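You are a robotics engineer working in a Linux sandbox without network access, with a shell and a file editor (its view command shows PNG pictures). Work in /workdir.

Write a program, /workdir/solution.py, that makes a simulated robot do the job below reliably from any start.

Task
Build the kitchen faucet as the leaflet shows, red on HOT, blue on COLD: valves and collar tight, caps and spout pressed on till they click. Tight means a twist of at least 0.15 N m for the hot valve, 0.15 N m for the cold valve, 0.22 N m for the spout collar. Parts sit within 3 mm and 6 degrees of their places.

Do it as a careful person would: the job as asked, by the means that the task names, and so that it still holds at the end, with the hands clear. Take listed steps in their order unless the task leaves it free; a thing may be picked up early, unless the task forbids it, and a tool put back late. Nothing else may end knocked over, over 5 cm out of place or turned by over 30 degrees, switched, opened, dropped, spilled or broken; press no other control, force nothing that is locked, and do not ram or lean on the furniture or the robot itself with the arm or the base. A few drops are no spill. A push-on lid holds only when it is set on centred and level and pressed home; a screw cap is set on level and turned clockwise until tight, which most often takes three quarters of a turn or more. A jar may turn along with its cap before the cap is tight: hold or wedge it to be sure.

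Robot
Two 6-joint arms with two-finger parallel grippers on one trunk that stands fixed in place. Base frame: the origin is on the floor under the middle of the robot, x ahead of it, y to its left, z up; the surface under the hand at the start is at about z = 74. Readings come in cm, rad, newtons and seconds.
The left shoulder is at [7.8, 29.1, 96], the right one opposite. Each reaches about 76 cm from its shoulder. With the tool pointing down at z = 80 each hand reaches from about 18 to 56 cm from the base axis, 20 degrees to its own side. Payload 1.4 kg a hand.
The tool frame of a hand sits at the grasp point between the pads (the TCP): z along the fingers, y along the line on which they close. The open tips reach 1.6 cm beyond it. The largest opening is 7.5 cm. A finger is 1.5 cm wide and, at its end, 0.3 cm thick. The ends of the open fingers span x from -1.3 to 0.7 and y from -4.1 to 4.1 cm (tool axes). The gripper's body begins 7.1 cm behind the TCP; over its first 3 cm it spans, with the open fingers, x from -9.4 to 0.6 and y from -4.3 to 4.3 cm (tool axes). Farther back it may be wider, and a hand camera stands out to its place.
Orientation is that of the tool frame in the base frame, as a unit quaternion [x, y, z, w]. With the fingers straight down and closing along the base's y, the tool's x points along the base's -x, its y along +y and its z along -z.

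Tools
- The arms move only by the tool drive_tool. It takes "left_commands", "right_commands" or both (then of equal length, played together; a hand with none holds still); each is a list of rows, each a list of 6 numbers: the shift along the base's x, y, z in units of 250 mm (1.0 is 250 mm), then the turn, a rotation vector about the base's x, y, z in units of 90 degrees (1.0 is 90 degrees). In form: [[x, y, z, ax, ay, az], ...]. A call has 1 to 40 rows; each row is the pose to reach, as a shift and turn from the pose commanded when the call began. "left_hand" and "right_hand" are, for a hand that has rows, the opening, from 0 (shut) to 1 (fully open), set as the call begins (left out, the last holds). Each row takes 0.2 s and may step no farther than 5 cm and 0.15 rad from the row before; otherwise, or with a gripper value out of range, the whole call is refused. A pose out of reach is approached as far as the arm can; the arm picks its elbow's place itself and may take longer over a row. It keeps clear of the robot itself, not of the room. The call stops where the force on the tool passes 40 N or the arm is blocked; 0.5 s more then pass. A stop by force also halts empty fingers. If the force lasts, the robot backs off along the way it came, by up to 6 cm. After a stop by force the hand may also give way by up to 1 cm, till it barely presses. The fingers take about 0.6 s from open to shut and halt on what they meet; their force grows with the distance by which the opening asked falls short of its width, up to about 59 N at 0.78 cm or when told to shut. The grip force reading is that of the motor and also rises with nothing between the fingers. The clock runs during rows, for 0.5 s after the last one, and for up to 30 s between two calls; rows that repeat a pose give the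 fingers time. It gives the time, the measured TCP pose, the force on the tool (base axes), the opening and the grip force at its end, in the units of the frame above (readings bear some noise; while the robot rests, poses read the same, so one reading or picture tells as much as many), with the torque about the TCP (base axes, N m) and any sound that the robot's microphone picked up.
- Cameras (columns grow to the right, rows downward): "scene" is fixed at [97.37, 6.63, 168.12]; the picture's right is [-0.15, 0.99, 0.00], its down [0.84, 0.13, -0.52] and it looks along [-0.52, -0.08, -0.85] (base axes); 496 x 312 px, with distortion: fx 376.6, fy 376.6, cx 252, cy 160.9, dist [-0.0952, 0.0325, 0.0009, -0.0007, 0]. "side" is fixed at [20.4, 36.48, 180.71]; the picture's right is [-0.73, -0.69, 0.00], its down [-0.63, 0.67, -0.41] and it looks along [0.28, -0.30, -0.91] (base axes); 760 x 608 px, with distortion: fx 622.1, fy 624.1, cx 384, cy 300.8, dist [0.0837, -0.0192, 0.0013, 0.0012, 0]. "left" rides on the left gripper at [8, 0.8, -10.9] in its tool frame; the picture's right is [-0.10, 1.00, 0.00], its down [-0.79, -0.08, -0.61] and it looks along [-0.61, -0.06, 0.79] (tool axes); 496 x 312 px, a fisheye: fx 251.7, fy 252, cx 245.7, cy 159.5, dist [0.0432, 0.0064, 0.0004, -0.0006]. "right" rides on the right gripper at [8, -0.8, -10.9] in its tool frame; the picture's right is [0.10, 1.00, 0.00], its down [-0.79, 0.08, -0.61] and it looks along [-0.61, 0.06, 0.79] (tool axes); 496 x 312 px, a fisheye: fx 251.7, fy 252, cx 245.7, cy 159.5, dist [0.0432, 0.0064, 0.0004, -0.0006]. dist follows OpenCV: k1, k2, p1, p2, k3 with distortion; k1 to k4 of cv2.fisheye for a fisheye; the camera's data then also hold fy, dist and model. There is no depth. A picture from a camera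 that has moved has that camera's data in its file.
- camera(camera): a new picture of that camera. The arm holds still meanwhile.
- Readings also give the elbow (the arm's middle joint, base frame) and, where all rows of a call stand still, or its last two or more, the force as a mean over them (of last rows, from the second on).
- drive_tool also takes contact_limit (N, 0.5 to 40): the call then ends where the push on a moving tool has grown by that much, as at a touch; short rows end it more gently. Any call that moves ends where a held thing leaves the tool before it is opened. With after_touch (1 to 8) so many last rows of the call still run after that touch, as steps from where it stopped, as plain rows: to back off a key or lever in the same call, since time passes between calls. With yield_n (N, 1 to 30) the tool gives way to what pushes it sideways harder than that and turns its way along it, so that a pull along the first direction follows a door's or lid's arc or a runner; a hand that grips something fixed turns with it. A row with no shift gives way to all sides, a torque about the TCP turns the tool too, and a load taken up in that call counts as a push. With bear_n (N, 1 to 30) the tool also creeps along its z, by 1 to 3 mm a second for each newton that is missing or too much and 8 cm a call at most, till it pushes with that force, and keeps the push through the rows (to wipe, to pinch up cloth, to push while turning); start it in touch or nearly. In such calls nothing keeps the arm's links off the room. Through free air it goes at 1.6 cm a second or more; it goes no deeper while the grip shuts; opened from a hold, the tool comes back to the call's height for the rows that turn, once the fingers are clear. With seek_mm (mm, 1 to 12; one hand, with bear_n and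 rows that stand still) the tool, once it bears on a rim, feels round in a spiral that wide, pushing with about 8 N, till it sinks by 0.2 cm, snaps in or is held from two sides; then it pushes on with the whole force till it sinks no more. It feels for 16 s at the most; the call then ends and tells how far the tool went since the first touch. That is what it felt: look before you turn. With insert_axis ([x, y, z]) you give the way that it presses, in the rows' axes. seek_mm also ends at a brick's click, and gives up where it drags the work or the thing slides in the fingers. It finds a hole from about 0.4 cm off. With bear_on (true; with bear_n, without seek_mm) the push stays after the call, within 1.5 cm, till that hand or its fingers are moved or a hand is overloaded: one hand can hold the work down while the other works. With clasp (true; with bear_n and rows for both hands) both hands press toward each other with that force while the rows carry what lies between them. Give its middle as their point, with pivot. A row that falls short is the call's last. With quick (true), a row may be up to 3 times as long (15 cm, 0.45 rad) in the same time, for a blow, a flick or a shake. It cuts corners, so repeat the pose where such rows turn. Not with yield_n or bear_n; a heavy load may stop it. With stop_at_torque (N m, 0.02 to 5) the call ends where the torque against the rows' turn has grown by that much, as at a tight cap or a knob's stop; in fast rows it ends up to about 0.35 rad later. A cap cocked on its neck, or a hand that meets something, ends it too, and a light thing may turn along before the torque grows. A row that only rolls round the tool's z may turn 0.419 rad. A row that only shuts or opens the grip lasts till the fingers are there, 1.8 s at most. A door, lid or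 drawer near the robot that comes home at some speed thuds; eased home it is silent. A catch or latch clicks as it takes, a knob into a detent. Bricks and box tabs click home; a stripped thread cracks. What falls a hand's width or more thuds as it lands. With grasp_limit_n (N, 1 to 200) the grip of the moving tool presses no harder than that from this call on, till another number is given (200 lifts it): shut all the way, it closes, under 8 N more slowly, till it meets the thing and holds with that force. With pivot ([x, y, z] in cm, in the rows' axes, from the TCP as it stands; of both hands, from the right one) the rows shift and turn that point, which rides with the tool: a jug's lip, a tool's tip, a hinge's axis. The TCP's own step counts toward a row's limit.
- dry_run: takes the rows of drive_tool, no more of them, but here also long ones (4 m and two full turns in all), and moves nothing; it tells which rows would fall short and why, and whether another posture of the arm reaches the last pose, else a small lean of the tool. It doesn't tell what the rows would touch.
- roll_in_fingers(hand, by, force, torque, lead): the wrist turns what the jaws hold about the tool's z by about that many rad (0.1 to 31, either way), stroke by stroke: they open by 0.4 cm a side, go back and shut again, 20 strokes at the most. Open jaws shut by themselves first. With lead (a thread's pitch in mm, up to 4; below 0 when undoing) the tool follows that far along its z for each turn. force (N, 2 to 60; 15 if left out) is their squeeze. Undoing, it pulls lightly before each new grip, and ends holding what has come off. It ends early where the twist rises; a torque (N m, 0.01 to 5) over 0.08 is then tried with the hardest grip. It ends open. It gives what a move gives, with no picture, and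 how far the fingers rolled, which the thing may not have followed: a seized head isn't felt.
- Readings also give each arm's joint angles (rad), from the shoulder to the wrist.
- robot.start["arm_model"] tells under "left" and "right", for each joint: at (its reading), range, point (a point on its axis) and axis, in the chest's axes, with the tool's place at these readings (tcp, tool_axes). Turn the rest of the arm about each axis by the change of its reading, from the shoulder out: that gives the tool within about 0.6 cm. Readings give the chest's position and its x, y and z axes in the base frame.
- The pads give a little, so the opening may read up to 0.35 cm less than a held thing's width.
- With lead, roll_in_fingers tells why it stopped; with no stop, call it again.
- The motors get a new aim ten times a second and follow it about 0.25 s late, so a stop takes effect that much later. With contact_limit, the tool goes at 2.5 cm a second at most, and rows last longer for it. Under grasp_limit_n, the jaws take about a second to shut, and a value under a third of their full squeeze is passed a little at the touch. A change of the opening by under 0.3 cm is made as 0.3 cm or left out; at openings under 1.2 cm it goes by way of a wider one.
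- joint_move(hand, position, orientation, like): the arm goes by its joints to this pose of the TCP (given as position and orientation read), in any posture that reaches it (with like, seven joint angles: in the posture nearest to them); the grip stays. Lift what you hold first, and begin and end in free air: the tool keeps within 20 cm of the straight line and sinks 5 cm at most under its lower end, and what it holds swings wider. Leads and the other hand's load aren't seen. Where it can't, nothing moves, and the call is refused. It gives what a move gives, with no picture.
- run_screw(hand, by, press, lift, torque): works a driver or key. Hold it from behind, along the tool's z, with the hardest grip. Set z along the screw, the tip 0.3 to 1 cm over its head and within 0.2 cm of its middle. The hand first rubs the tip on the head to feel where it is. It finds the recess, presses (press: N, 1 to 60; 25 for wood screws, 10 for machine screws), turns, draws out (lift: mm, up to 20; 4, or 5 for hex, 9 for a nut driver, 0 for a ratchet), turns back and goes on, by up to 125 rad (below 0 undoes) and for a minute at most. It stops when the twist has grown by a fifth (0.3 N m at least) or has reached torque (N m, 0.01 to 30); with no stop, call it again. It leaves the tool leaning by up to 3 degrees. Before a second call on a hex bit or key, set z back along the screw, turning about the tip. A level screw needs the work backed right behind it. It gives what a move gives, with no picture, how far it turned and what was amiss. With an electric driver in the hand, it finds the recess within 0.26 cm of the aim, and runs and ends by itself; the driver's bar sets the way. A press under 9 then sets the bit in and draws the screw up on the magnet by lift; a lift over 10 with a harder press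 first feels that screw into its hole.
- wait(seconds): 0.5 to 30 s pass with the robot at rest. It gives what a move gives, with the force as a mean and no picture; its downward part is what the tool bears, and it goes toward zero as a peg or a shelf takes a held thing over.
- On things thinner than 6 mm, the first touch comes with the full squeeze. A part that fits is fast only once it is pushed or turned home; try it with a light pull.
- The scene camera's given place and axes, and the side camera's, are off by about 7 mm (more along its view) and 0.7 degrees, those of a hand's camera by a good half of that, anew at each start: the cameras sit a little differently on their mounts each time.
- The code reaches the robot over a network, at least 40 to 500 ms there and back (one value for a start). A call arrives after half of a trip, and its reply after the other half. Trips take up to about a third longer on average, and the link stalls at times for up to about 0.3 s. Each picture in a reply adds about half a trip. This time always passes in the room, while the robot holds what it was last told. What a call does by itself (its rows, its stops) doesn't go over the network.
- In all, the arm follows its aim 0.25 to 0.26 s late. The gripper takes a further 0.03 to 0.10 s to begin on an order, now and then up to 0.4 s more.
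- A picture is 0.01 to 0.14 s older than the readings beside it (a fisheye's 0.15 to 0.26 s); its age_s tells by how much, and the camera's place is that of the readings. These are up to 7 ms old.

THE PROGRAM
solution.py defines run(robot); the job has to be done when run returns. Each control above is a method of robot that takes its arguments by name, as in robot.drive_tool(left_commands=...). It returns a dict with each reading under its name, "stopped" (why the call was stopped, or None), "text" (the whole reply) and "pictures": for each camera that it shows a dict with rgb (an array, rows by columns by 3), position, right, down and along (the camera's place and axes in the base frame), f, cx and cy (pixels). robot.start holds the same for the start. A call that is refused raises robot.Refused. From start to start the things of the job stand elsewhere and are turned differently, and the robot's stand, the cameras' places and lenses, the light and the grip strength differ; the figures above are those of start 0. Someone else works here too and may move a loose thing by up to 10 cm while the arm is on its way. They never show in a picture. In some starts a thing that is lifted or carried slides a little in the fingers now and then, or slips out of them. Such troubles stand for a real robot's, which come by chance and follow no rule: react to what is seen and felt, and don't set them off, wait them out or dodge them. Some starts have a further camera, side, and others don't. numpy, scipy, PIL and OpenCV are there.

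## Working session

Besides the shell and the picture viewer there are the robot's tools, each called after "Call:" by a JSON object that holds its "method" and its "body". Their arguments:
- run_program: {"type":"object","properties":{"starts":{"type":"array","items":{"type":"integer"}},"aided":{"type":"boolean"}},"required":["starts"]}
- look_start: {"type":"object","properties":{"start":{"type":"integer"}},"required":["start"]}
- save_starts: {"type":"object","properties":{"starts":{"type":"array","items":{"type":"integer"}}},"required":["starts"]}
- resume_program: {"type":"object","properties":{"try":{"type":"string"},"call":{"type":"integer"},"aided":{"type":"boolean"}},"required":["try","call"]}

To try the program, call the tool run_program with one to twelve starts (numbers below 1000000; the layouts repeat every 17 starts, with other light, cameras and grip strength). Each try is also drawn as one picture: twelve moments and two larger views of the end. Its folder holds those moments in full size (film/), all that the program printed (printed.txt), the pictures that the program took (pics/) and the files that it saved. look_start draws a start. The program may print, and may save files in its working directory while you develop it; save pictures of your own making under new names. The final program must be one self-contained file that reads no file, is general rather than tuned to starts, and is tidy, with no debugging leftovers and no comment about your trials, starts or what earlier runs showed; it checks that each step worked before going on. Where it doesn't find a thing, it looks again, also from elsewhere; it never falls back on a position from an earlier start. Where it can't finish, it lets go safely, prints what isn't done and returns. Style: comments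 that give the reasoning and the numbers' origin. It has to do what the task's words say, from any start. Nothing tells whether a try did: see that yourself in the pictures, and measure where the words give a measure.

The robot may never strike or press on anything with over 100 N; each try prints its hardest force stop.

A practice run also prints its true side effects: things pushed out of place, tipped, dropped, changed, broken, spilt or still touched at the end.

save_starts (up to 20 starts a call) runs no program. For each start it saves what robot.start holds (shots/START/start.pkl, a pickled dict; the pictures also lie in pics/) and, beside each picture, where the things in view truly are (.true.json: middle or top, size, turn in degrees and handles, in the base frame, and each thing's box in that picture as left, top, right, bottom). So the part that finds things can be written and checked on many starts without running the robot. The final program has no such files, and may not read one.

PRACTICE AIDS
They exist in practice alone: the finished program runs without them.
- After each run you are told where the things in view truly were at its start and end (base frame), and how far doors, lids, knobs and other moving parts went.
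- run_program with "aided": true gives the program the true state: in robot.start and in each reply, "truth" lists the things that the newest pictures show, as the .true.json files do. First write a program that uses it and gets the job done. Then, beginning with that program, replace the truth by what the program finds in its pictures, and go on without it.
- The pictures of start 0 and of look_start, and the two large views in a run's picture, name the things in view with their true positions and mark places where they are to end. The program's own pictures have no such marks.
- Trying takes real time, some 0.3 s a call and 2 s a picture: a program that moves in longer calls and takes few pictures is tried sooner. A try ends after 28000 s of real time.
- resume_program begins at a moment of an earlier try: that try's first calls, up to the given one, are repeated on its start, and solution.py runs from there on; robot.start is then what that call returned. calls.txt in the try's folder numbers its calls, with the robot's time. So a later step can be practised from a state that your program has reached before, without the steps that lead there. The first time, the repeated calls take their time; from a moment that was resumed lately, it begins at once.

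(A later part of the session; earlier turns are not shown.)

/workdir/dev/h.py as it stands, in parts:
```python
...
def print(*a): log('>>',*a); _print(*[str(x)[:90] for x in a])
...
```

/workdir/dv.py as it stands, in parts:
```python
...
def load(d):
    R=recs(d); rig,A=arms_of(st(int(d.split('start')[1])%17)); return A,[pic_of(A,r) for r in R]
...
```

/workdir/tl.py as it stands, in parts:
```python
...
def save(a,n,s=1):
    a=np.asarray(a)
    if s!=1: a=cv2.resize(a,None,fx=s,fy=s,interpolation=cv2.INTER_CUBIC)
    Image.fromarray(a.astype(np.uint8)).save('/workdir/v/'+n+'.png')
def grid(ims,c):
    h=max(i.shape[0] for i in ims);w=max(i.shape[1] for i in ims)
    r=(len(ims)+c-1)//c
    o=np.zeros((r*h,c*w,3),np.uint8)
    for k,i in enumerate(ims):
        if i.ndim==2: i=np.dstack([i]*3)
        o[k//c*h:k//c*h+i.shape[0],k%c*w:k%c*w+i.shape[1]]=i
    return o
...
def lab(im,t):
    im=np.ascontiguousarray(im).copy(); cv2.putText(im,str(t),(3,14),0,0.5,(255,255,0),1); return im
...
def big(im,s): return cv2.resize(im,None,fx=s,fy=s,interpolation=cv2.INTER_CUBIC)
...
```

```bash
cd /workdir; head -48 runs/041_start94/log.txt | cut -c1-250; python3 - <<E
import pickle,glob
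for f in sorted(glob.glob('runs/041_start94/snap*.pkl'))[:31]:
    p=pickle.load(open(f,'rb'))
    print(p['n'],p['call'],p['cam'],p['tag'],round(p['r']['clock']),[(t['name'][:9],t['centre'],t['tilt']) for t in p['truth'] or [] if 'shroud' in t['name'] or 'hot index' in t['name']])
E
```

```text
[0 0s]    next_move seal right grip 2 cost 4.4 risk 1.8 tilt 52>45 from [64.09  1.94 74.27] rest (array([38.76, -8.93, 74.  ]), np.True_)
[0 0s]    next_move seal right grip 2 cost 4.5 risk 1.8 tilt 52>45 from [64.09  1.94 74.27] rest (array([31.99, 20.9 , 74.  ]), np.True_)
[0 0s] STEP seal
[0 0s]    next_move seal right grip 2 cost 4.5 risk 1.8 tilt 52>45 from [64.09  1.94 74.27] rest (array([31.99, 20.9 , 74.  ]), np.True_)
[8 17s]    inspect pic 2 1.22 0.75/110 0.75/91 moved [ 0.1   0.23 -0.11] err [ 0.11  0.24 -0.04] tilt 0/0 true [64.6, 0.2, 74.2] yaw 58.0
[8 17s]    next_move seal right grip 2 cost 4.6 risk 2.0 tilt 52>45 from [64.19  2.17 74.16] rest (array([31.99, 20.9 , 74.  ]), np.True_)
[19 32s]    sink 1.20 2.5 75.05/1 74.81/0 74.59/1 74.37/1 74.34/2 74.33/6 
[22 36s]    take pic 3 0.76/110 0.76/91 0.58/115 width 0.58 force 52.0 hold [0.99 1.38 1.28]
[29 51s]    sink 2.00 3.0 75.19/0 74.91/2 74.73/1 74.69/2 74.63/5 foot [-20.67  14.75]
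[33 55s]    set_down ok
[33 55s]    next_move seal left grip 1 cost 0.5 risk 0.2 tilt 15>18 from [31.84 20.67 74.2 ] rest None
[41 72s]    inspect pic 5 1.17 0.75/114 0.68/114 moved [ 0.15 -0.14 -0.04] err [ 0.09 -0.07 -0.04] tilt 0/0 true [32.9, 19.7, 74.2] yaw 56.0
[41 72s]    next_move seal left grip 1 cost 0.5 risk 0.3 tilt 15>18 from [31.99 20.53 74.16] rest None
[51 86s]    sink 1.20 2.5 74.72/-1 74.55/1 74.35/1 74.29/7 74.21/15 
[54 90s]    take pic 6 0.75/114 0.68/114 0.70/115 width 0.78 force 52.1 hold [ 0.37 -1.38  1.9 ]
[61 103s]    measure pic 8 d 0.39 off [ 0.12 -0.23] z 83.38 hold [ 0.12 -1.48  1.63] ['0.64/101 0.58/57', '0.64/101 0.59/59'] err [ 0.01 -0.04  0.08] tilt 10/10 true [53.4, 4.6, 83.5] yaw 39.0
[66 107s]    measure pic 10 d 0.08 off [-0.04 -0.  ] z 81.56 hold [ 0.09 -1.44  1.6 ] ['0.58/102 0.60/56'] err [ 0.06 -0.01  0.06] tilt 10/10 true [53.2, 4.8, 81.7] yaw 39.0
[73 114s]    sink 1.35 4.0 81.45/0 81.21/0 80.89/-0 80.87/1 80.64/0 80.58/5 80.54/8 foot [-0.18 -0.17]
[91 134s]    check pic 14 False rating 0.86 0.57/119 0.49/105 off [ 0.08 -0.09  1.58] err [ 0.08 -0.15  0.06] tilt 31/29 true [53.6, 5.1, 80.1] yaw 24.0
[113 159s]    sink 1.76 8.0 80.98/0 80.77/-0 80.57/1 80.48/0 80.16/-0 79.97/1 79.77/-0 79.56/0 79.36/2 79.32/2 79.25/4 
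[115 162s]    ease_down left high [-0.9  -0.43 -0.  ] tool y [ 0.93  0.37 -0.02] tilt 23
[119 164s]    check pic 16 True rating 0.88 0.53/86 0.63/27 off [ 0.04 -0.02  0.04] err [ 0.04 -0.02  0.04] tilt 0/0 true [53.5, 5.0, 78.6] yaw 23.0
[119 164s] STEP collar
[119 164s]    next_move collar right grip 0 cost 2.2 risk 0.0 tilt 45>37 from [36.45 10.88 75.84] rest (array([31.18, -6.13, 74.  ]), np.True_)
[127 182s]    inspect pic 18 0.97 0.36/218 0.39/171 moved [-0.02  0.09  0.11] err [0.09 0.16 0.25] tilt 90/90 true [37.1, 9.8, 75.7] yaw -113.0
[127 182s]    next_move collar right grip 0 cost 2.2 risk 0.0 tilt 45>37 from [36.43 10.97 75.95] rest (array([31.18, -6.13, 74.  ]), np.True_)
[131 190s]    take SETBACK the collar doesn't show where it should
[131 190s] >> Setback: the collar doesn't show where it should
[131 190s] STEP collar
[131 190s]    next_move collar left grip 0 cost 3.2 risk 1.1 tilt 23>68 from [36.43 10.97 75.95] rest None
[138 205s]    inspect pic 21 0.93 0.33/222 0.39/207 moved [-0.07 -0.25 -0.26] err [ 0.01 -0.09 -0.01] tilt 90/90 true [37.1, 9.8, 75.7] yaw -113.0
[138 205s]    next_move collar left grip 0 cost 2.9 risk 0.7 tilt 23>68 from [36.36 10.73 75.69] rest None
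[147 222s]    take pic 22 0.39/207 0.32/221 0.33/190 width 3.36 force 51.7 hold [3.17 0.   1.96]
[155 236s]    measure pic 24 d 0.74 off [-0.52  0.18] z 84.00 hold [ 3.53 -0.07  1.42] ['0.49/218 0.32/127', '0.50/278 0.32/126'] err [ 0.02 -0.05  0.2 ] tilt 1/0 true [53.0, 5.2, 86.2] yaw 149.0
[160 240s]    measure pic 26 d 0.17 off [0.07 0.  ] z 81.13 hold [ 3.61 -0.02  1.37] ['0.50/205 0.43/123'] err [ 0.12 -0.01  0.13] tilt 1/1 true [53.5, 5.0, 83.4] yaw 150.0
[174 254s]    sink 2.53 4.0 81.23/-3 80.99/-2 80.83/-2 80.66/-2 80.55/-2 80.24/-1 80.05/-3 79.82/-2 79.63/-2 79.54/-1 79.50/2 foot [ 0.05 -0.08]
[181 259s]    check pic 28 True rating 1.03 0.34/214 0.46/174 off [-0.01 -0.02  0.1 ] err [0.05 0.03 0.1 ] tilt 2/0 true [53.5, 5.0, 81.8] yaw 148.0
[181 259s]    strokes left [0.58 0.52 2.09]
[186 273s]    ! None heard: thud, thud, thud, thud
[249 400s]    holds_twist True need 0.45 [0.16, 0.2, 0.39, 0.45, 0.57, 0.67]
[252 403s]    screw tight
[252 403s]      strokes 0.03/1/83.02/3.33 0.06/0/83.01/3.36 0.01/-1/82.97/3.33 0.06/1/82.96/3.33 0.04/-1/82.95/3.33 -0.02/-0/82.95/3.33 0.00/-0/83.02/3.31 0.03/-1/82.98/3.31 0.06/2/83.01/3.31 !-0.16/-2/83.18/3.28
[252 403s] STEP spout
[252 403s]    next_move spout right grip 1 cost 1.3 risk 0.0 tilt 47>45 from [ 53.1  -27.93  83.31] rest None
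[259 417s]    inspect pic 30 0.92 0.32/198 0.43/199 moved [ 0.07 -0.26 -0.08] err [ 0.21 -0.02 -0.27] tilt 0/1 true [52.7, -29.6, 83.5] yaw -105.0
[259 417s]    next_move spout right grip 1 cost 1.3 risk 0.0 tilt 45>45 from [ 53.17 -28.19  83.23] rest None
[267 430s]    take pic 31 0.43/199 0.32/198 0.46/103 width 1.74 force 51.6 hold [ 8.39  0.01 15.35]
[269 439s] dev drop at 17 20 [56.23  3.28 85.15]
1 5 right inspect 13 [('valve shr', [65.6, 29.7, 76.6], 0), ('valve shr', [36.1, 0.7, 76.6], 0), ('hot index', [30.7, 10.0, 74.8], 0)]
2 8 right inspect 17 [('valve shr', [65.6, 29.7, 76.6], 0), ('valve shr', [36.1, 0.7, 76.6], 0), ('hot index', [30.7, 10.0, 74.8], 0)]
3 12 right take 24 [('valve shr', [65.6, 29.7, 76.6], 0), ('valve shr', [36.1, 0.7, 76.6], 0), ('hot index', [30.7, 10.0, 74.8], 0)]
4 38 left inspect 67 [('valve shr', [65.6, 29.7, 76.6], 0), ('valve shr', [36.1, 0.7, 76.6], 0), ('hot index', [30.7, 10.0, 74.8], 0)]
5 41 left inspect 72 [('valve shr', [65.6, 29.7, 76.6], 0), ('valve shr', [36.1, 0.7, 76.6], 0), ('hot index', [30.7, 10.0, 74.8], 0)]
6 45 left take 79 [('valve shr', [65.6, 29.7, 76.6], 0), ('valve shr', [36.1, 0.7, 76.6], 0), ('hot index', [30.7, 10.0, 74.8], 0)]
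7 59 left measure 102 [('valve shr', [65.6, 29.7, 76.6], 0), ('valve shr', [36.1, 0.7, 76.6], 0), ('hot index', [30.7, 10.0, 74.8], 0)]
8 61 right measure 103 [('valve shr', [65.6, 29.7, 76.6], 0), ('valve shr', [36.1, 0.7, 76.6], 0), ('hot index', [30.7, 10.0, 74.8], 0)]
9 64 left measure 105 [('valve shr', [65.6, 29.7, 76.6], 0), ('valve shr', [36.1, 0.7, 76.6], 0), ('hot index', [30.7, 10.0, 74.8], 0)]
10 66 right measure 107 [('valve shr', [65.6, 29.7, 76.6], 0), ('valve shr', [36.1, 0.7, 76.6], 0), ('hot index', [30.7, 10.0, 74.8], 0)]
11 81 left check 120 [('valve shr', [65.6, 29.7, 76.6], 0), ('valve shr', [36.1, 0.7, 76.6], 0), ('hot index', [30.7, 10.0, 74.8], 0)]
12 83 right check 122 [('valve shr', [65.6, 29.7, 76.6], 0), ('valve shr', [36.1, 0.7, 76.6], 0), ('hot index', [30.7, 10.0, 74.8], 0)]
13 88 left check 130 [('valve shr', [65.6, 29.7, 76.6], 0), ('valve shr', [36.1, 0.7, 76.6], 0), ('hot index', [30.7, 10.0, 74.8], 0)]
14 91 left check 134 [('valve shr', [65.6, 29.7, 76.6], 0), ('valve shr', [36.1, 0.7, 76.6], 0), ('hot index', [30.7, 10.0, 74.8], 0)]
15 117 left check 163 [('valve shr', [65.6, 29.7, 76.6], 0), ('valve shr', [36.1, 0.7, 76.6], 0), ('hot index', [30.7, 10.0, 74.8], 0)]
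16 119 right check 164 [('valve shr', [65.6, 29.7, 76.6], 0), ('valve shr', [36.1, 0.7, 76.6], 0), ('hot index', [30.7, 10.0, 74.8], 0)]
17 124 right inspect 178 [('valve shr', [65.6, 29.7, 76.6], 0), ('valve shr', [36.1, 0.7, 76.6], 0), ('hot index', [30.7, 10.0, 74.8], 0)]
18 127 right inspect 182 [('valve shr', [65.6, 29.7, 76.6], 0), ('valve shr', [36.1, 0.7, 76.6], 0), ('hot index', [30.7, 10.0, 74.8], 0)]
19 131 right take 190 [('valve shr', [65.6, 29.7, 76.6], 0), ('valve shr', [36.1, 0.7, 76.6], 0), ('hot index', [30.7, 10.0, 74.8], 0)]
20 135 left inspect 200 [('valve shr', [65.6, 29.7, 76.6], 0), ('valve shr', [36.1, 0.7, 76.6], 0), ('hot index', [30.7, 10.0, 74.8], 0)]
21 138 left inspect 205 [('valve shr', [65.6, 29.7, 76.6], 0), ('valve shr', [36.1, 0.7, 76.6], 0), ('hot index', [30.7, 10.0, 74.8], 0)]
22 142 left take 214 [('valve shr', [65.6, 29.7, 76.6], 0), ('valve shr', [36.1, 0.7, 76.6], 0), ('hot index', [30.7, 10.0, 74.8], 0)]
23 153 left measure 235 [('valve shr', [65.6, 29.7, 76.6], 0), ('valve shr', [52.2, 5.7, 95.4], 90), ('hot index', [30.7, 10.0, 74.8], 0)]
24 155 right measure 236 [('valve shr', [65.6, 29.7, 76.6], 0), ('valve shr', [52.2, 5.7, 95.4], 90), ('hot index', [30.7, 10.0, 74.8], 0)]
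25 158 left measure 239 [('valve shr', [65.6, 29.7, 76.6], 0), ('valve shr', [52.7, 5.6, 92.6], 91), ('hot index', [30.7, 10.0, 74.8], 0)]
26 160 right measure 240 [('valve shr', [65.6, 29.7, 76.6], 0), ('valve shr', [52.7, 5.6, 92.6], 91), ('hot index', [30.7, 10.0, 74.8], 0)]
27 179 left check 258 [('valve shr', [65.6, 29.7, 76.6], 0), ('valve shr', [52.4, 5.7, 86.3], 92), ('hot index', [30.7, 10.0, 74.8], 0)]
28 181 right check 259 [('valve shr', [65.6, 29.7, 76.6], 0), ('valve shr', [52.4, 5.7, 86.3], 92), ('hot index', [30.7, 10.0, 74.8], 0)]
29 256 right inspect 412 [('valve shr', [65.6, 29.7, 76.6], 0), ('valve shr', [-159.1, -41.3, 2.1], 90), ('hot index', [76.2, -52.9, 0.8], 180)]
30 259 right inspect 417 [('valve shr', [65.6, 29.7, 76.6], 0), ('valve shr', [-159.1, -41.3, 2.1], 90), ('hot index', [76.2, -52.9, 0.8], 180)]
31 263 right take 423 [('valve shr', [65.6, 29.7, 76.6], 0), ('valve shr', [-159.1, -41.3, 2.1], 90), ('hot index', [76.2, -52.9, 0.8], 180)]
```

```bash
cd /workdir; sed -n 70,140p dv.py; ./lg 041 94 138 156 2>&1 | cut -c1-220 | head -60
```

```text
    return S,A,[pic_of(A,r) for r in R]
def show(q,h=None,size=240,n=3,both=False):
    return [lab(zoom(f.picture,q.shape.pieces,f.pose,q.middle,h=h or 1.25*q.shape.size*252/distance(place_of(f.picture.pose),q.middle),size=size,others=f.picture.own_hand,both=both),f'{q.shape.name} {f.support:.2f}') for f in q.fits[:n]]
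FAU={i:v for i,v in enumerate([(53.5,0),(48.5,0),(38.5,-5),(43.5,-5),(43.5,5),(53.5,-5),(53.5,5),(43.5,-5),(38.5,5),(53.5,5),(48.5,5),(53.5,0),(53.5,5),(53.5,-5),(43.5,0),(43.5,0),(53.5,5)])}
def true_thing(t):
    k=KN[t['name']]; c=np.array(t['centre'])
    if k is SPOUT: return Thing(k,shift(*c[:2],c[2]-8.55)@spin(Z,math.radians(t['yaw']+90))@shift(5.5))
    tilt=math.radians(t['tilt']); R=spin(Z,math.radians(t['yaw']))@spin(Y,tilt)
    return Thing(k,shift(*c)@R@shift(*-k.middle))
def true_scene(i):
    rig,A=arms_of(st(i)); S=Scene(shift(*FAU[i])); T=tr(i)
    if i<12:
        D,_,P=detload(i); Gi=inverse(D.G); S.leaflet=Gi@D.leaflet; S.spout_board=Gi@D.spout_board; S.valve_board=Gi@D.valve_board
        for t in truths(P):
            if not any(o['name']==t['name'] and distance(o['centre'],t['centre'])<1 for o in T): T.append(t)
    else:
        S.leaflet=shift(FAU[i][0]+18,FAU[i][1]+5)
        for t in T:
            if t['name']=='valve board': S.valve_board=shift(*t['centre'][:2])@spin(Z,math.radians(t['yaw']+90))
            if 'swan' in t['name']: S.spout_board=raised(true_thing(t).pose,-75)@inverse(SOCKET); S.spout_board[2,3]=0
    S.loose=[true_thing(t) for t in T if t['name'] in KN]
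    if i<12:
        for q in S.loose:
            c=[o for o in D.loose if o.shape is q.shape and distance(carry(Gi,o.middle),q.middle)<1.3]
            if c and (not upright(q.pose) or q.shape is SEAL): q.pose=shift(*(q.middle-carry(Gi,c[0].middle)))@Gi@c[0].pose
    return S,A
def snap(run,n):
    "picture n of a harness run, with the state it was taken in"
    d=glob.glob(f'/workdir/runs/{run}')[0]; r=pickle.load(open(f'{d}/snap{n:04d}.pkl','rb')); r['pic']['rgb']=cv2.imdecode(r['pic']['rgb'],1)
    i=int(d.split('start')[1]); s=st(i%17)
    if i>=17 and os.path.exists(d+'/start.pkl'): s=pickle.load(open(d+'/start.pkl','rb'))
    rig,A=arms_of(s); D=r['state']
    for h in A: A[h].errors,A[h].fingertips=D['cal'][h]; A[h].held=D['held'][h] and Thing(BY[D['held'][h][0]],D['held'][h][1])
    p=pic_of(A,r); p.A=A; p.r=r['r']; p.call=r['call']; p.S=None
    if D['scene']:
        F,sb,vb,lf,L,B,h=D['scene']; S=p.S=Scene(F); S.spout_board,S.valve_board,S.leaflet,S.hot_is_left=sb,vb,lf,h
        S.loose=[Thing(BY[n],T) for n,T in L]; S.built=[Thing(BY[n],T) for n,T in B]; p.G=F@inverse(shift(*FAU[i%17]))
    return p
def sheet(run,ns,name='s',cols=4,s=1):
    ims=[]
    for n in ns:
        p=snap(run,n); ims.append(lab(cv2.resize(p.rgb,None,fx=s,fy=s,interpolation=cv2.INTER_AREA if s<1 else cv2.INTER_CUBIC),f'{n} {p.arm.name} {p.tag} {p.r["clock"]:.0f}'))
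    save(grid(ims,cols),name)
import os
def trace(run):
    f=open(glob.glob(f'/workdir/runs/{run}')[0]+'/trace.pkl','rb'); out=[]
    while True:
        try: out.append(pickle.load(f))
        except Exception: return out
def job_of(p):
    j=Job.__new__(Job); j.arms=list(p.A.values()); j.rig=p.arm.rig; j.scene=p.S; j.unseen=[]; j.shunned=[]; j.daring=0; j.current=None
    for a in j.arms:
        a.aim=a.read_pose(); a.opening=a.width
        if a.held: a.grip=HANDLING[a.held.shape].grips[0]
    return j
def set_state(j,t):
    "put a trace entry's readings into a job"
    r=dict(j.rig.readings); h=t['arm']; r[h+'_position']=place_of(t['read']).tolist(); r[h+'_orientation']=Rotation.from_matrix(t['read'][:3,:3]).as_quat().tolist(); r[h+'_gripper_width']=t['w']; j.rig.readings=r
    return [a for a in j.arms if a.name==h][0]
[138 205s] inspect pic 21 0.93 0.33/222 0.39/207 moved [-0.07 -0.25 -0.26] err [ 0.01 -0.09 -0.01] tilt 90/90 true [37.1, 9.8, 75.7] yaw -113.0
[138 205s] next_move collar left grip 0 cost 2.9 risk 0.7 tilt 23>68 from [36.36 10.73 75.69] rest None
[147 222s] take pic 22 0.39/207 0.32/221 0.33/190 width 3.36 force 51.7 hold [3.17 0. 1.96]
[155 236s] measure pic 24 d 0.74 off [-0.52 0.18] z 84.00 hold [ 3.53 -0.07 1.42] ['0.49/218 0.32/127', '0.50/278 0.32/126'] err [ 0.02 -0.05 0.2 ] tilt 1/0 true [53.0, 5.2, 86.2] yaw 149.0
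```

```bash
cd /workdir; python3 - <<E
from dv import *
ims=[]
for n in (21,22,23,24,27,28):
    p=pickle.load(open(f'runs/041_start94/snap{n:04d}.pkl','rb'))
    im=cv2.imdecode(p['pic']['rgb'],1)
    ims.append(lab(big(im,1.4),f"{n} {p['cam']} {p['tag']}"))
save(grid(ims,2),'s')
E
```

```text
(no output)
```

```bash
cd /workdir; ls -la v/s.png; grep -n "def save" -A4 tl.py
```

```text
-rw-r--r-- 1 agent agent 2243092 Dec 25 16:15 v/s.png
10:def save(a,n,s=1):
11-    a=np.asarray(a)
12-    if s!=1: a=cv2.resize(a,None,fx=s,fy=s,interpolation=cv2.INTER_CUBIC)
13-    Image.fromarray(a.astype(np.uint8)).save('/workdir/v/'+n+'.png')
14-def grid(ims,c):
```

View /workdir/v/s.png

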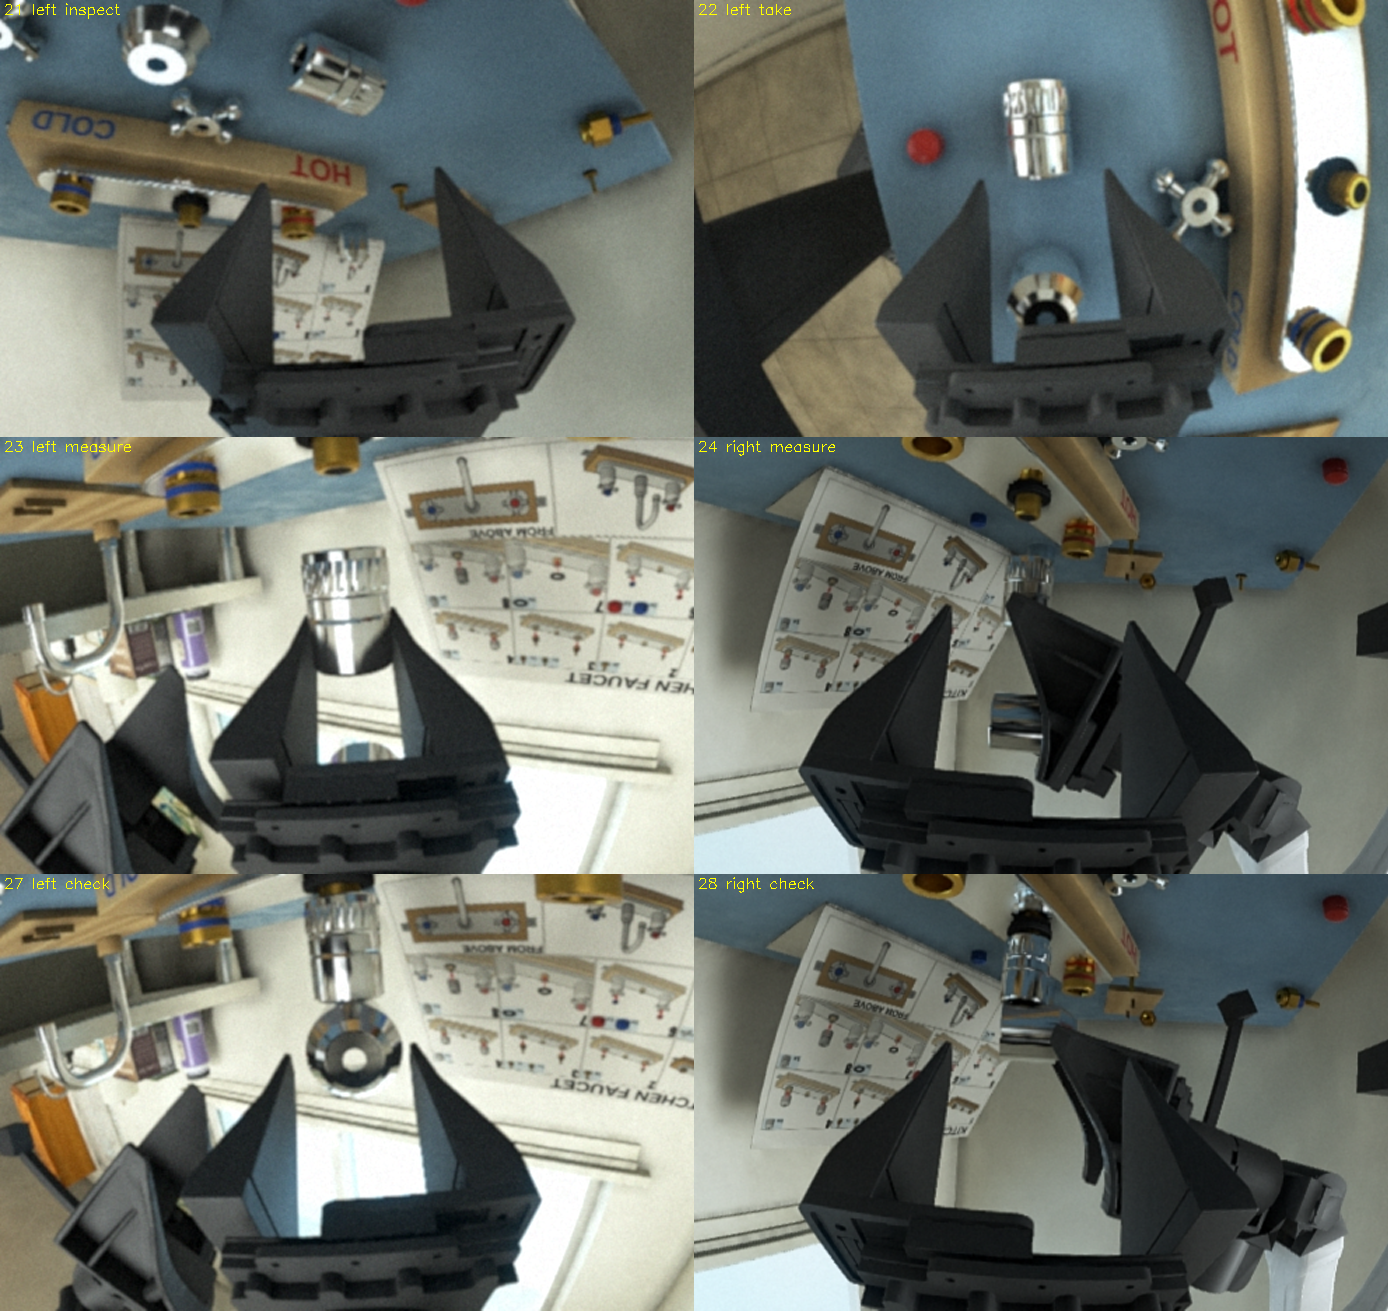

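```bash
cd /workdir; cat src/30_plan.py src/65_grips.py
```

```text
# ------------------------------------------------------------------ keeping clear

class Solid:
    """A box, or a cylinder round its z, given by the pose of its middle and its half sizes."""

    def __init__(self, pose, half, is_round=False):
        self.pose, self.half, self.is_round = pose, np.array(half, float), is_round

    def beyond(self, points):
        """How far the points lie outside along each of its axes."""
        x, y, z = np.abs(self.pose[:3, :3].T @ points.reshape(-1, 3).T - (place_of(self.pose) @ self.pose[:3, :3])[:, None])
        x, y = (np.sqrt(x * x + y * y), 0 * y) if self.is_round else (x, y)
        return [(way - half).reshape(points.shape[:-1]) for way, half in zip((x, y, z), self.half)]

    def gap(self, points):
        x, y, z = self.beyond(points)
        return np.sqrt(sum(np.maximum(way, 0) ** 2 for way in (x, y, z))) + np.minimum(np.maximum(np.maximum(x, y), z), 0)

    def contains(self, points):
        x, y, z = self.beyond(points)
        return (x < -0.05) & (y < -0.05) & (z < -0.05)

    def edges(self, eye, spacing):
        return np.zeros((0, 12))


def block(pose, half_x, half_y, low, high):
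    return Solid(pose @ shift(z=(low + high) / 2), (half_x, half_y, (high - low) / 2))


def drum(pose, radius, low, high):
    return Solid(pose @ shift(z=(low + high) / 2), (radius, radius, (high - low) / 2), True)


def placed(pose, solids):
    """Copies of the solids, carried by pose; none if there is no pose."""
    return [] if pose is None else [Solid(pose @ solid.pose, solid.half, solid.is_round) for solid in solids]


# The shelf that the arms stand on, as the cameras show it. The robot keeps a centimetre or two
# away from that, from the shoulders and from the mast between them.
SHELF, SHELF_FRONT = block(shift(3.5), 12.4, 44.5, 79.5, 86.5), 17.1
TRUNK = [block(shift(SHELF_FRONT - 13.6), 13.6, 45.5, 78.7, 87.6), block(shift(3.5), 14.6, 45.5, 86.5, 88.5),
         drum(shift(-5.5), 6.0, 86.0, 200.0)] + [drum(shift(6.0, 30.0 * side), 6.0, 86.0, 104.0) for side in (-1, 1)]

# A finger is a triangular plate, as the hand's own camera shows it. Rows: tool z, x of its far
# edge, and how far its inner and its outer face lie beyond the pad (cm).
FINGER = np.array([[1.57, -0.41, 0.0, 0.27], [0.6, -1.26, 0.0, 0.45], [-0.45, -2.23, 0.04, 0.65],
                   [-1.2, -2.93, 0.09, 0.79], [-2.7, -4.33, 0.2, 1.44], [-4.5, -7.5, 0.3, 2.22],
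                   [-5.3, -10.0, 0.3, 2.42], [-6.2, -10.0, 0.3, 2.43]])
FINGER_NEAR_EDGE = 0.67
TIP = FINGER[0, 0]


def hand_shape(side, opening):
    """The gripper as groups of balls (x, y, z, radius) in its tool frame: tips, fingers, body, camera."""
    rows = []
    for z, far, _, thick in FINGER:
        across = np.linspace(far, FINGER_NEAR_EDGE, 2 + int(-far / 1.6))
        rows.append([(x, sign * (opening / 2 + thick), z, 0) for x in across for sign in (-1, 1)]
                    + [(x, sign * opening / 2, z, 0) for x in across[[0, -1]] for sign in (-1, 1)])
    body = [(x, y, -8.3, 1.3) for x in np.linspace(-8.4, -0.6, 5) for y in (-3.1, -1, 1, 3.1)]
    body += [(x, y * opening, -5.3, 0) for x in (-10, 0.6) for y in (-0.25, 0, 0.25)]      # the racks between the fingers
    motor = [(-4.4, 0, z, 3.0) for z in (-11, -14, -17, -20)]
    camera = [(x, 0.4 * side, -12, 0.6) for x in (0, 2, 4, 6)] + [(8.7, 0.8 * side, -11.8, 1.7)]
    return [np.array(group, float) for group in (rows[0], rows[1], sum(rows[2:5], []), sum(rows[5:], body), motor, camera)]


def lowest_tip(side, opening, tool):
    """The height of the fingertips' lowest corner."""
    return carry(tool, hand_shape(side, opening)[0][:, :3])[:, 2].min()


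WRIST_BALLS = np.array([[3.0, 0, 0, 3.4], [6.0, 0, 0, 3.4], [4.0, 0, 4.0, 3.4], [0, 0, 7.4, 4.5]])
FOREARM_BALLS = np.array([[0.0, 0, 0, 4.5]] + [[x, 0, 6.0, 3.5] for x in (6, 10, 14, 18, 22)])


def arm_solids(arm, tool):
    """An arm at this tool pose as an obstacle, with the 2 cm that the robot keeps between its arms."""
    side, q = arm.side, solve_joints(arm.side, tool)[0]
    links = [block(tool @ shift(-3.0), 6.0, 6.5, -7.0, 3.0), block(tool @ shift(0.5), 12.0, 6.3, -15.0, -5.0),
             drum(tool @ shift(-4.4), 5.0, -25.0, -7.0), block(wrist_link(side, q) @ shift(2.5), 9.0, 5.5, -5.5, 13.0),
             block(forearm_link(side, q) @ shift(11.0), 17.0, 5.5, -2.0, 11.5), block(upper_link(side, q), 6.5, 6.5, 0.0, UPPER_ARM)]
    return [Solid(link.pose, link.half + arm.rig.berth, link.is_round) for link in links]


def gaps(arm, poses, opening, solids, load=None):
    """Least distance, up to 3 cm, of the arm and its load (balls in the tool frame) to each solid, at each pose.

    The fingers' ends are meant to come close to things, so their distances count severalfold."""
    q = solve_joints(arm.side, poses)[0]
    groups = [(poses, balls, scale) for balls, scale in zip(hand_shape(arm.side, opening), (3.5, 2, 1, 1, 1, 1))]
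    groups += [(wrist_link(arm.side, q), WRIST_BALLS, 1), (forearm_link(arm.side, q), FOREARM_BALLS, 1)]
    groups += [] if load is None else [(poses, load, 1)]
    result = np.full((len(poses), len(solids)), 3.0)
    for frames, balls, scale in groups:
        middle = balls[:, :3].mean(0)
        size = (np.linalg.norm(balls[:, :3] - middle, axis=1) + balls[:, 3]).max()
        middles = carry(frames, [middle])[:, 0]
        for k, solid in enumerate(solids):
            near = solid.gap(middles) < size + 3 / scale
            if near.any():
                gap = (solid.gap(carry(frames[near], balls[:, :3])) - balls[:, 3]).min(1)
                result[near, k] = np.minimum(result[near, k], gap * scale)
    return result


def strain(arm, poses, opening, solids, margin=1.2):
    """What speaks against each pose: 0 if all is margin away, some units if tight, infinite if out of reach."""
    room = arm.room(poses)
    cost = np.full(room.shape, np.inf)
    able = room > 0.04
    gap = gaps(arm, poses[able], opening, solids)
    cost[able] = ((np.maximum(margin - gap, 0) ** 2).sum(1) + 20 * np.maximum(0.3 - gap, 0).sum(1)
                  + 10 * np.maximum(0.3 - room[able], 0) ** 2)
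    return cost


def detours(arm, start, goal, laden):
    """Lists of poses that a way from start to goal may pass, the plainest first."""
    def lifted(T, height, reach=99):
        out = place_of(T)[:2] - arm_base(arm.side)[:2]
        return shift(*-unit(out) * max(0.0, np.linalg.norm(out) - reach), max(0.0, height - T[2, 3])) @ T

    # Up, across and down; where that isn't enough, the arm is drawn in and the hand drawn back as well.
    for back, reach, height in itertools.product((0.0, 6.0), (99, 40, 28), (0, 81, 85, 89, 93, 98, 104, 112)):
        first, last = backed(start, back), backed(goal, back)
        yield [first, lifted(first, height, reach), lifted(last, height, reach), last]
    # A load may also go round things, and stay low till it is near its goal.
    halfway = forward(arm.side, solve_joints(arm.side, np.array([start, goal]))[0].mean(0))
    across = np.cross(UP, place_of(goal) - place_of(start))
    for aside, height in itertools.product((0.0, 0.15, -0.15, 0.3, -0.3, 0.5, -0.5) * laden, start[2, 3] + np.array([0, 2, 4, 6.5, 9])):
        middle = halfway.copy()
        middle[:3, 3] = np.r_[((place_of(start) + place_of(goal)) / 2 + aside * across)[:2], height]
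        back = (place_of(middle) - place_of(goal)) * [1, 1, 0]
        near = shift(*unit(back) * min(np.linalg.norm(back), 11.0)) @ goal
        end = [raised(near, height - goal[2, 3]), near] if height < goal[2, 3] - 2 else [lifted(goal, height)]
        yield [lifted(start, height), middle] + end


def route(arm, start, goal, solids, load=None, hazard=None):
    """Poses from start to goal along the first detour that is clear, or else the clearest one,
    and how much room is lacking on it (cm). Between its corners the joints turn evenly.
    With a load, the detours are tried in the order of their hazard(places of the load)."""
    ends, limits = solve_joints(arm.side, np.array([start, goal]))[0], (JOINT_RANGE + [0.1, -0.1]).T
    limits[0, 2] = FOREARM_BEND + 0.45      # at full stretch the arm lags far, and its force can't be reckoned

    def within_limits(q):
        low, high = limits + joint_errors(q, arm.errors)
        low, high = np.minimum(low, ends.min(0)), np.maximum(high, ends.max(0))
        # Shoulder and wrist make up for a further bend of the elbow, so that the hand only draws in.
        return np.clip(q + max(low[2] - q[2], 0.0) * np.array([0, -0.5, 1, -0.5, 0, 0]), low, high)

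    def way(detour):
        corners = [ends[0], *map(within_limits, solve_joints(arm.side, np.array(detour))[0]), ends[1]]
        legs = [np.linspace(a, b, 2 + int(np.abs(b - a).max() / 0.04))[1:] for a, b in zip(corners, corners[1:])]
        return forward(arm.side, np.concatenate(legs))

    ways, best = map(way, detours(arm, start, goal, load is not None)), None
    if load is not None:
        ways = sorted(ways, key=lambda poses: hazard(carry(poses, [load[:, :3].mean(0)])[:, 0]))
    for poses in ways:
        gap = gaps(arm, np.r_[poses, [start, goal]], arm.opening, solids, load)
        # The ends may be tight; the need for room grows with the distance from them.
        needs = [np.minimum(tight, 0.5) + 0.3 * (np.linalg.norm(place_of(poses) - place_of(T), axis=1)
                                                 + 10 * angle_between(T, poses))[:, None] for T, tight in zip((start, goal), gap[-2:])]
        lack = (np.minimum(np.minimum(*needs), 2.2) - gap[:-2]).max()
        lack += 5 * max(0.0, (np.minimum(gap[-2:].min(0), 0.4) - gap[:-2]).max() - 0.2)      # a touch is worse still
        if best is None or lack < best[1] - 0.1:
            best = poses, lack
        if lack < 0.1:
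            break
    return thinned(start, best[0]), best[1]


def thinned(start, poses):
    """Leave out poses while the steps stay under 3.4 cm and 0.135 rad, which one row can do."""
    kept, last = [], start
    for pose, following in zip(poses, poses[1:]):
        if distance(place_of(last), place_of(following)) > 3.4 or angle_between(last, following) > 0.135:
            kept.append(pose)
            last = pose
    return np.array(kept + [poses[-1]])


# ------------------------------------------------------------------ ways to hold the parts

PAD = np.array([0.05, 0.0, 0.7])     # the point between the pads that is brought onto a part
TILT_STEP = math.radians(7.5)
TILTS = TILT_STEP * np.arange(-24, 24)


class Grip:
    """A place on a part for the pads, which close along its y on that width. Only a grip that
    builds is steady enough to put the part in; the others serve to move it on the table.
    tilts (rad) is the range in which the tool may lean, if the part's shape doesn't tell that,
    offer is how the part is held off line as it goes in, and give how far it and the pads yield."""

    def __init__(self, place, width, cost=0.0, builds=True, tilts=None, offer=np.eye(4), give=0.75):
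        self.place, self.width, self.cost, self.builds = place, width, cost, builds
        self.tilts, self.offer, self.give = tilts, offer, give
        self.opening = min(width + 2.0, FULL_OPENING)
        self.tools = place @ pointing(0, TILTS) @ shift(*-PAD)

    def holds(self, opening):
        """Whether shut fingers with this opening have the part as meant."""
        return max(self.width - self.give, EMPTY) < opening < self.width + 0.5


class Handling:
    """A kind's outline as an obstacle, its grips, and how many turns of it are alike to the hand."""

    def __init__(self, kind, grips, alike=24, solids=None):
        radii, heights = np.hypot(*kind.body[:, :2].T), kind.body[:, 2]
        self.kind, self.grips = kind, grips
        self.solids = solids or [drum(np.eye(4), radii.max() + 0.1, 0, heights.max() + 0.1)]
        self.spins = spin(Z, np.arange(alike) * 2 * math.pi / alike)
        # Let go at under half the lean at which it would topple, a standing part rocks back.
        self.lean = min(0.45 * math.atan2(radii[heights < 0.2].max(), heights.mean()), 3 * TILT_STEP)
        self.barred = {grip: self.barred_tilts(grip) for grip in grips}

    def barred_tilts(self, grip):
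        """The tilts at which the shutting hand would meet a thicker piece of the part first."""
        if grip.tilts is not None:
            return (TILTS < grip.tilts[0]) | (TILTS > grip.tilts[1])
        return np.array([Fingers(grip.width + 0.3, tool).contains(self.kind.points).any() for tool in grip.tools])

    def clear_way(self, tool):
        """How far a hand at this pose, in the part's frame, has to draw back to be clear of the part."""
        x, y, z = carry(inverse(tool), self.kind.points).T
        return np.clip(TIP + 2.0 - z[(np.abs(y) < 4.5) & (x > -6) & (x < 2)].min(), 4.0, 9.0)


def end_to_end(length, cost):
    return Grip(shift(z=length / 2) @ spin(X, math.pi / 2), length, cost, builds=False)


def on_arc(angle, turn):
    """A grip on the spout's arc, angle from its top toward the outlet. The farther it is from
    the foot, the more the push that seats the spout twists it in the fingers."""
    lever = ARC_RADIUS * (1 + math.sin(angle))
    return Grip(shift(-lever, 0, ARC_HEIGHT + ARC_RADIUS * math.cos(angle)) @ spin(Z, turn), 1.8, (lever / 9) ** 2)


def across_arc(angle, turn):
    """A grip in the plane of the spout's arc, to move it when it lies with its stem in a tight place."""
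    return Grip(shift(-ARC_RADIUS, 0, ARC_HEIGHT) @ spin(Y, -angle) @ shift(z=ARC_RADIUS) @ spin(X, turn), 1.8, 2.0, builds=False)


def by_wall(side, builds):
    """The soft seal only stays round if it is pinched by its wall, with one fingertip in its hole.
    It is offered to its post with its free side low and a little beyond, to hook in behind that.
    A hand that leans far reaches farther, but can't do this."""
    return Grip(shift(0, 1.385 * side, 1.1), 0.63, builds=builds, tilts=(-0.01, 0.55) if builds else (0.55, 0.95),
                offer=shift(y=-0.25 * side) @ spin(X, 0.18 * side))


def valve_handling(kind):
    return Handling(kind, [Grip(shift(z=5.1), 0.7), Grip(shift(z=1.55), 2.9, 0.7, builds=False), end_to_end(6.7, 2.5)],
                    solids=[drum(np.eye(4), 1.5, 0, 3.7), drum(np.eye(4), 0.7, 3.7, 6.7)])


def cap_handling(kind):
    """A cap is put on held high, or the fingertips would land on the handle before it clicks."""
    return Handling(kind, [Grip(shift(z=1.35), 1.94), Grip(shift(z=0.5), 1.94, 0.5, builds=False), end_to_end(1.5, 3.0)])


HANDLING = {each.kind: each for each in [
    Handling(WASHER, [Grip(shift(z=2.25), 0.54), Grip(shift(z=0.5), 1.84, 1.0, builds=False)]),
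    valve_handling(HOT_VALVE), valve_handling(COLD_VALVE),
    Handling(SHROUD, [Grip(shift(z=2.3), 4.2), end_to_end(5.2, 3.0)]),
    # A handle is held by two opposite balls; in a tight place, by the nearest one alone.
    Handling(HANDLE, [Grip(shift(z=0.8), 6.0)] + [Grip(shift(-2.58, 0, 0.8) @ spin(Z, turn), 1.24, 1.5, builds=False, tilts=(0.0, 1.1))
                                                  for turn in (-0.35, 0.0, 0.35)], alike=4),
    cap_handling(HOT_CAP), cap_handling(COLD_CAP),
    Handling(SEAL, [by_wall(side, builds) for builds in (True, False) for side in (-1, 1)]
             + [Grip(shift(z=0.9), 3.4, 2.0, builds=False, give=3.0)]),
    Handling(COLLAR, [Grip(shift(z=3.3), 3.3), end_to_end(4.8, 1.5)]),
    Handling(SPOUT, [on_arc(angle, 0) for angle in (-0.6, -0.15, 0.35, 0.8)] + [on_arc(-0.6, math.pi)]
             + [Grip(shift(z=6.5) @ spin(Z, turn), 1.8, 1.5) for turn in (-math.pi / 2, math.pi / 2)]
             + [across_arc(angle, turn) for angle in (-1.2, -0.3, 0.7) for turn in (-math.pi / 2, math.pi / 2)], alike=1,
             solids=[drum(np.eye(4), 1.1, 0, 13), block(shift(-ARC_RADIUS), 6.4, 0.9, 13, 17.1),
                     drum(shift(-2 * ARC_RADIUS), 1.1, 8.7, 13)])]}


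def solids_of(things):
    return [solid for thing in things for solid in placed(thing.pose, HANDLING[thing.shape].solids)]


def upright(pose):
    return abs(pose[2, 2]) > 0.8


def lift_off(tools):
    """The shift that takes a part off the table: straight up, but outward too where the shelf is over the hand."""
    near = np.clip((SHELF_FRONT + 5.0 - tools[..., 0, 3, None]) / 3, 0, 1)
    return 3.0 * UP + near * [3.0, 0.0, -1.0]


# ------------------------------------------------------------------ choosing a way

class Move:
    """A part's way from one place to the next: the tool's poses where it takes it and lets go,
    and the pose in which it then rests, which is None if that is its place in the faucet.
    risk is the share of the cost that lies in taking it."""

    def __init__(self, cost=np.inf, arm=None, grip=None, pick=None, put=None, rest=None, risk=np.inf):
        self.cost, self.arm, self.grip, self.pick, self.put, self.rest, self.risk = cost, arm, grip, pick, put, rest, risk


def likeness(tools, others):
    """For each tool pose, about how many of the others are much the same."""
    return sum(np.exp(-(angle_between(other, tools) / 0.4) ** 2 - ((place_of(tools) - place_of(other)) ** 2).sum(-1) / 9)
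               for other in others)


class Planner:
    """Finds the next move that brings a part nearer to its goal.

    Where no grip suits both its place and the goal, the part is set down on the way: standing
    if that can be done, else lying but better turned. The part must keep clear of things, and an
    arm of solids[arm]; shunned are tool poses at which something went wrong before."""

    RESTAGING = 1.5      # the cost of setting a part down and taking it anew

    def __init__(self, kind, scene, things, solids, shunned):
        self.kind, self.scene, self.things, self.solids, self.shunned = kind, scene, things, solids, shunned
        self.handling = HANDLING[kind]
        self.ways = [(arm, grip) for arm in solids for grip in self.handling.grips]

    def reaches(self, arm, grip, pose, wanted, askews=(0.0,), lift=None):
        """For each wanted tilt of the grip: the least cost of having the hand on a part at this
        pose, and the tool's pose for it. A lying part may be taken askew; it swivels as the fingers
        shut. If a lift is given, the part isn't on the ground but goes into the faucet from so high."""
        on_ground = lift is None
        tools = pose @ self.handling.spins[:, None] @ (grip.tools if on_ground else grip.offer @ grip.tools)
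        pads = carry(tools, [PAD])[..., 0, :]
        askew = np.reshape(askews, (-1, 1, 1))
        tools = shift(*np.moveaxis(pads, -1, 0)) @ spin(Z, askew) @ shift(*np.moveaxis(-pads, -1, 0)) @ tools
        costs = 3 * askew ** 2 + 4 * tools[..., 2, 1] ** 2
        able = wanted & (tools[..., 2, 2] < -0.35) & (np.abs(tools[..., 2, 1]) < 0.6)
        able[able] = arm.room(tools[able]) > 0.04
        some = tools[able]
        if on_ground:       # the fingertips stay 2 mm over it, so the pads may have to go higher on the part
            tips = carry(some, hand_shape(arm.side, grip.opening)[0][:, :3])
            rise = np.maximum((self.scene.ground(tips) + 0.2 - tips[..., 2]).max(-1, initial=0), 0)
            tools[able] = some = raised(some, rise)
            costs[able] += np.where(rise < 1.0, 3 * rise ** 2, np.inf)
        way = np.array([some, backed(some, 1.2), backed(some, 2.5), backed(some, 5.0), frame(lift_off(some) if on_ground else lift * UP) @ some])
        costs[able] += np.array([0.8, 0.4, 0.3, 0.3, 0.3]) @ strain(arm, way, grip.opening, self.solids[arm])
        costs[able] += 0.15 * solve_joints(arm.side, some)[0][:, 5] ** 2      # other things alike, the wrist stays straight
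        costs[able] += 3 * likeness(some, self.shunned)
        if len(askews) > 1:
            able &= costs < 12
            local = inverse(tools[able]) @ pose
            able[able] = ~np.any([Fingers(grip.opening - 0.4, shift(z=-back)).contains(carry(local, self.kind.points)).any(-1)
                                  for back in (0, 1.5, 3)], axis=0)
        costs = np.where(able, costs, np.inf).reshape(-1, len(TILTS))
        best = costs.argmin(0), np.arange(len(TILTS))
        return costs[best], tools.reshape(-1, len(TILTS), 4, 4)[best]

    def builds(self, goal, lift):
        """For each arm, grip and tilt, the move's end that puts the part in at the goal."""
        ends = {}
        for arm, grip in self.ways:
            costs, tools = self.reaches(arm, grip, goal, ~self.handling.barred[grip] & grip.builds, lift=lift)
            # With the fingers nearly upright the push goes straight through the grip. Leaning
            # backward, the hand sees the part end-on and stands in the other one's view.
            costs = costs + 2 * (TILTS - 0.15) ** 2 + 8 * np.minimum(TILTS, 0) ** 2
            ends[arm, grip] = [Move(cost, put=tool) for cost, tool in zip(costs, tools)]
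        return ends

    def best(self, pose, ends, askews=(0.0,)):
        """The cheapest move that begins with the part at this pose and has one of these ends."""
        moves = [Move()]
        for arm, grip in self.ways:
            onward = np.array([end.cost for end in ends[arm, grip]])
            costs, tools = self.reaches(arm, grip, pose, np.isfinite(onward), askews)
            k = np.argmin(costs + onward)
            end = ends[arm, grip][k]
            moves.append(Move(costs[k] + onward[k] + grip.cost, arm, grip, tools[k], end.put, end.rest, costs[k]))
        return min(moves, key=lambda move: move.cost)

    def widened(self, ends, rests, keep=True):
        """The ends that leave the part at one of the rests for a further move, and the given ones if kept."""
        wider = {way: [move if keep else Move() for move in moves] for way, moves in ends.items()}
        for rest in rests:
            onward = self.best(rest, ends).cost + self.RESTAGING
            most = int((self.handling.lean if upright(rest) else 3 * TILT_STEP) / TILT_STEP + 0.1)
            for arm, grip in self.ways if onward < 20 else []:
                free = ~self.handling.barred[grip]
                costs, tools = self.reaches(arm, grip, rest, free)
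                # Held at a neighbouring tilt, the part is let go leaning and drops into its rest.
                for k, lean in itertools.product(np.flatnonzero(costs < 20), range(-most, most + 1)):
                    held, cost = (k + lean) % len(TILTS), onward + costs[k] + 0.4 * lean ** 2
                    if free[held] and cost < wider[arm, grip][held].cost:
                        wider[arm, grip][held] = Move(cost, put=tools[k], rest=rest)
        return wider

    def plan(self, pose, goal, lift, for_later=False):
        """The first move of the best way to the goal; for later, that one has to end on the table."""
        askews = (0.0,) if upright(pose) else np.radians([0, 15, -15, 30, -30])
        spots = free_spots(self.scene, self.things)
        standing = [shift(*spot) for spot in spots if self.kind is not SPOUT]
        lying = [shift(*spot) @ spin(Z, yaw) @ rest for spot in spots[:4] for yaw in np.arange(8) * math.pi / 4
                 for rest in self.kind.rests if not upright(rest)]
        lying = [rest for rest in lying if all(solid.gap(carry(rest, self.kind.points)).min() > 0.5 for solid in self.things)]
        ends = self.builds(goal, lift)
        if for_later:
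            return self.best(pose, self.widened(ends, standing, keep=False), askews)
        for rests, good_enough in (([], 2.5), (standing, 7.0), (lying, np.inf)):
            ends = self.widened(ends, rests)
            move = self.best(pose, ends, askews)
            if move.cost < good_enough:
                break
        return move

    def shove(self, part):
        """The way to push a part to a handier place with the shut fingertips: what speaks against
        it, the arm, the tool's pose behind the part, and the shift."""
        body, angles = carry(part.pose, self.kind.points), np.radians(np.arange(0, 360, 15))
        ways = np.c_[np.cos(angles), np.sin(angles), 0 * angles]
        lengths = np.arange(11.0)
        shifts = ways[:, None] * lengths[:, None]
        room = np.min([solid.gap(body + shifts[..., None, :]).min(-1) for solid in self.things], axis=0)
        clear = np.minimum.accumulate(room, 1) > min(room[0, 0], 0.3) - 0.15
        ends = (part.middle + shifts) * [1, 1, 0] + TABLE * UP
        worth = handiness(self.scene, self.things, ends)[0] + 0.1 * np.minimum(lengths, 7)
        worth[~clear | (lengths < 3) | (ends[..., 0] < SHELF_FRONT + 4.0)] = -np.inf      # from under the shelf there is no way back
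        shifts = shifts[np.arange(len(ways)), worth.argmax(1)]
        # The fingertips go down behind what lies in their path, to the height of the part's underside.
        along, across = (body - part.middle) @ ways.T, (body - part.middle) @ np.cross(UP, ways).T
        starts = part.middle + ways * (np.where(np.abs(across) < 1.2, along, 0).min(0) - 1.2)[:, None]
        starts[:, 2] = body[:, 2].min() + 0.3
        turns = (pointing(*np.meshgrid(np.radians(np.arange(-180, 180, 20)), np.arange(0, 1.1, 0.2)))[..., None, :, :]
                 @ spin(X, [0.0, -0.35, 0.35]) @ shift(z=-TIP)).reshape(-1, 4, 4)
        tools, best = frame(starts)[:, None] @ turns, (np.inf, np.inf, None, None, None)
        for arm, k in itertools.product(self.solids, np.flatnonzero(np.isfinite(worth.max(1)))):
            solids, start = self.solids[arm], tools[k]
            risks = (strain(arm, np.array([start, backed(start, 2.5), backed(start, 5.0)]), 0.0, solids + solids_of([part])).sum(0)
                     + strain(arm, frame(shifts[k] * [[0.5], [1.0]])[:, None] @ start, 0.0, solids).sum(0)) / 2
            costs = risks + 3 * likeness(start, self.shunned) + 1 + start[:, 2, 2] - worth[k].max()
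            best = min(best, (costs.min(), risks[costs.argmin()], arm, start[costs.argmin()], shifts[k]), key=lambda way: way[0])
        return best[1:]


def handiness(scene, solids, places):
    """How good places on the table are for a part: with room round them and over them, handy for an arm or both, and off the edge."""
    room = np.min([solid.gap(places + 1.0 * UP) for solid in solids] + [places[..., 0] - SHELF_FRONT - 1.0], axis=0)
    spans = np.linalg.norm(places[..., None, :2] - [arm_base(side)[:2] for side in SIDES.values()], axis=-1)
    worth = np.minimum(room, 8) - 0.15 * np.abs(spans.min(-1) - 34) - 0.1 * (spans.max(-1) - 45).clip(0, 15)
    return worth - 0.25 * np.maximum(14 - scene.to_edge(places), 0), room


def free_spots(scene, solids, count=9):
    """The handiest places on the table, well apart."""
    places = carry(scene.faucet.pose, [(x, y, TABLE) for x in np.arange(-22, 20, 1.5) for y in np.arange(-42, 43, 1.5)])
    worth, room = handiness(scene, solids, places)
    worth[room < 4] = -np.inf
    spots = []
    while len(spots) < count and worth.max() > -np.inf:
        spots.append(places[worth.argmax()])
        worth[np.linalg.norm(places - spots[-1], axis=1) < 7] = -np.inf
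    return spots
```

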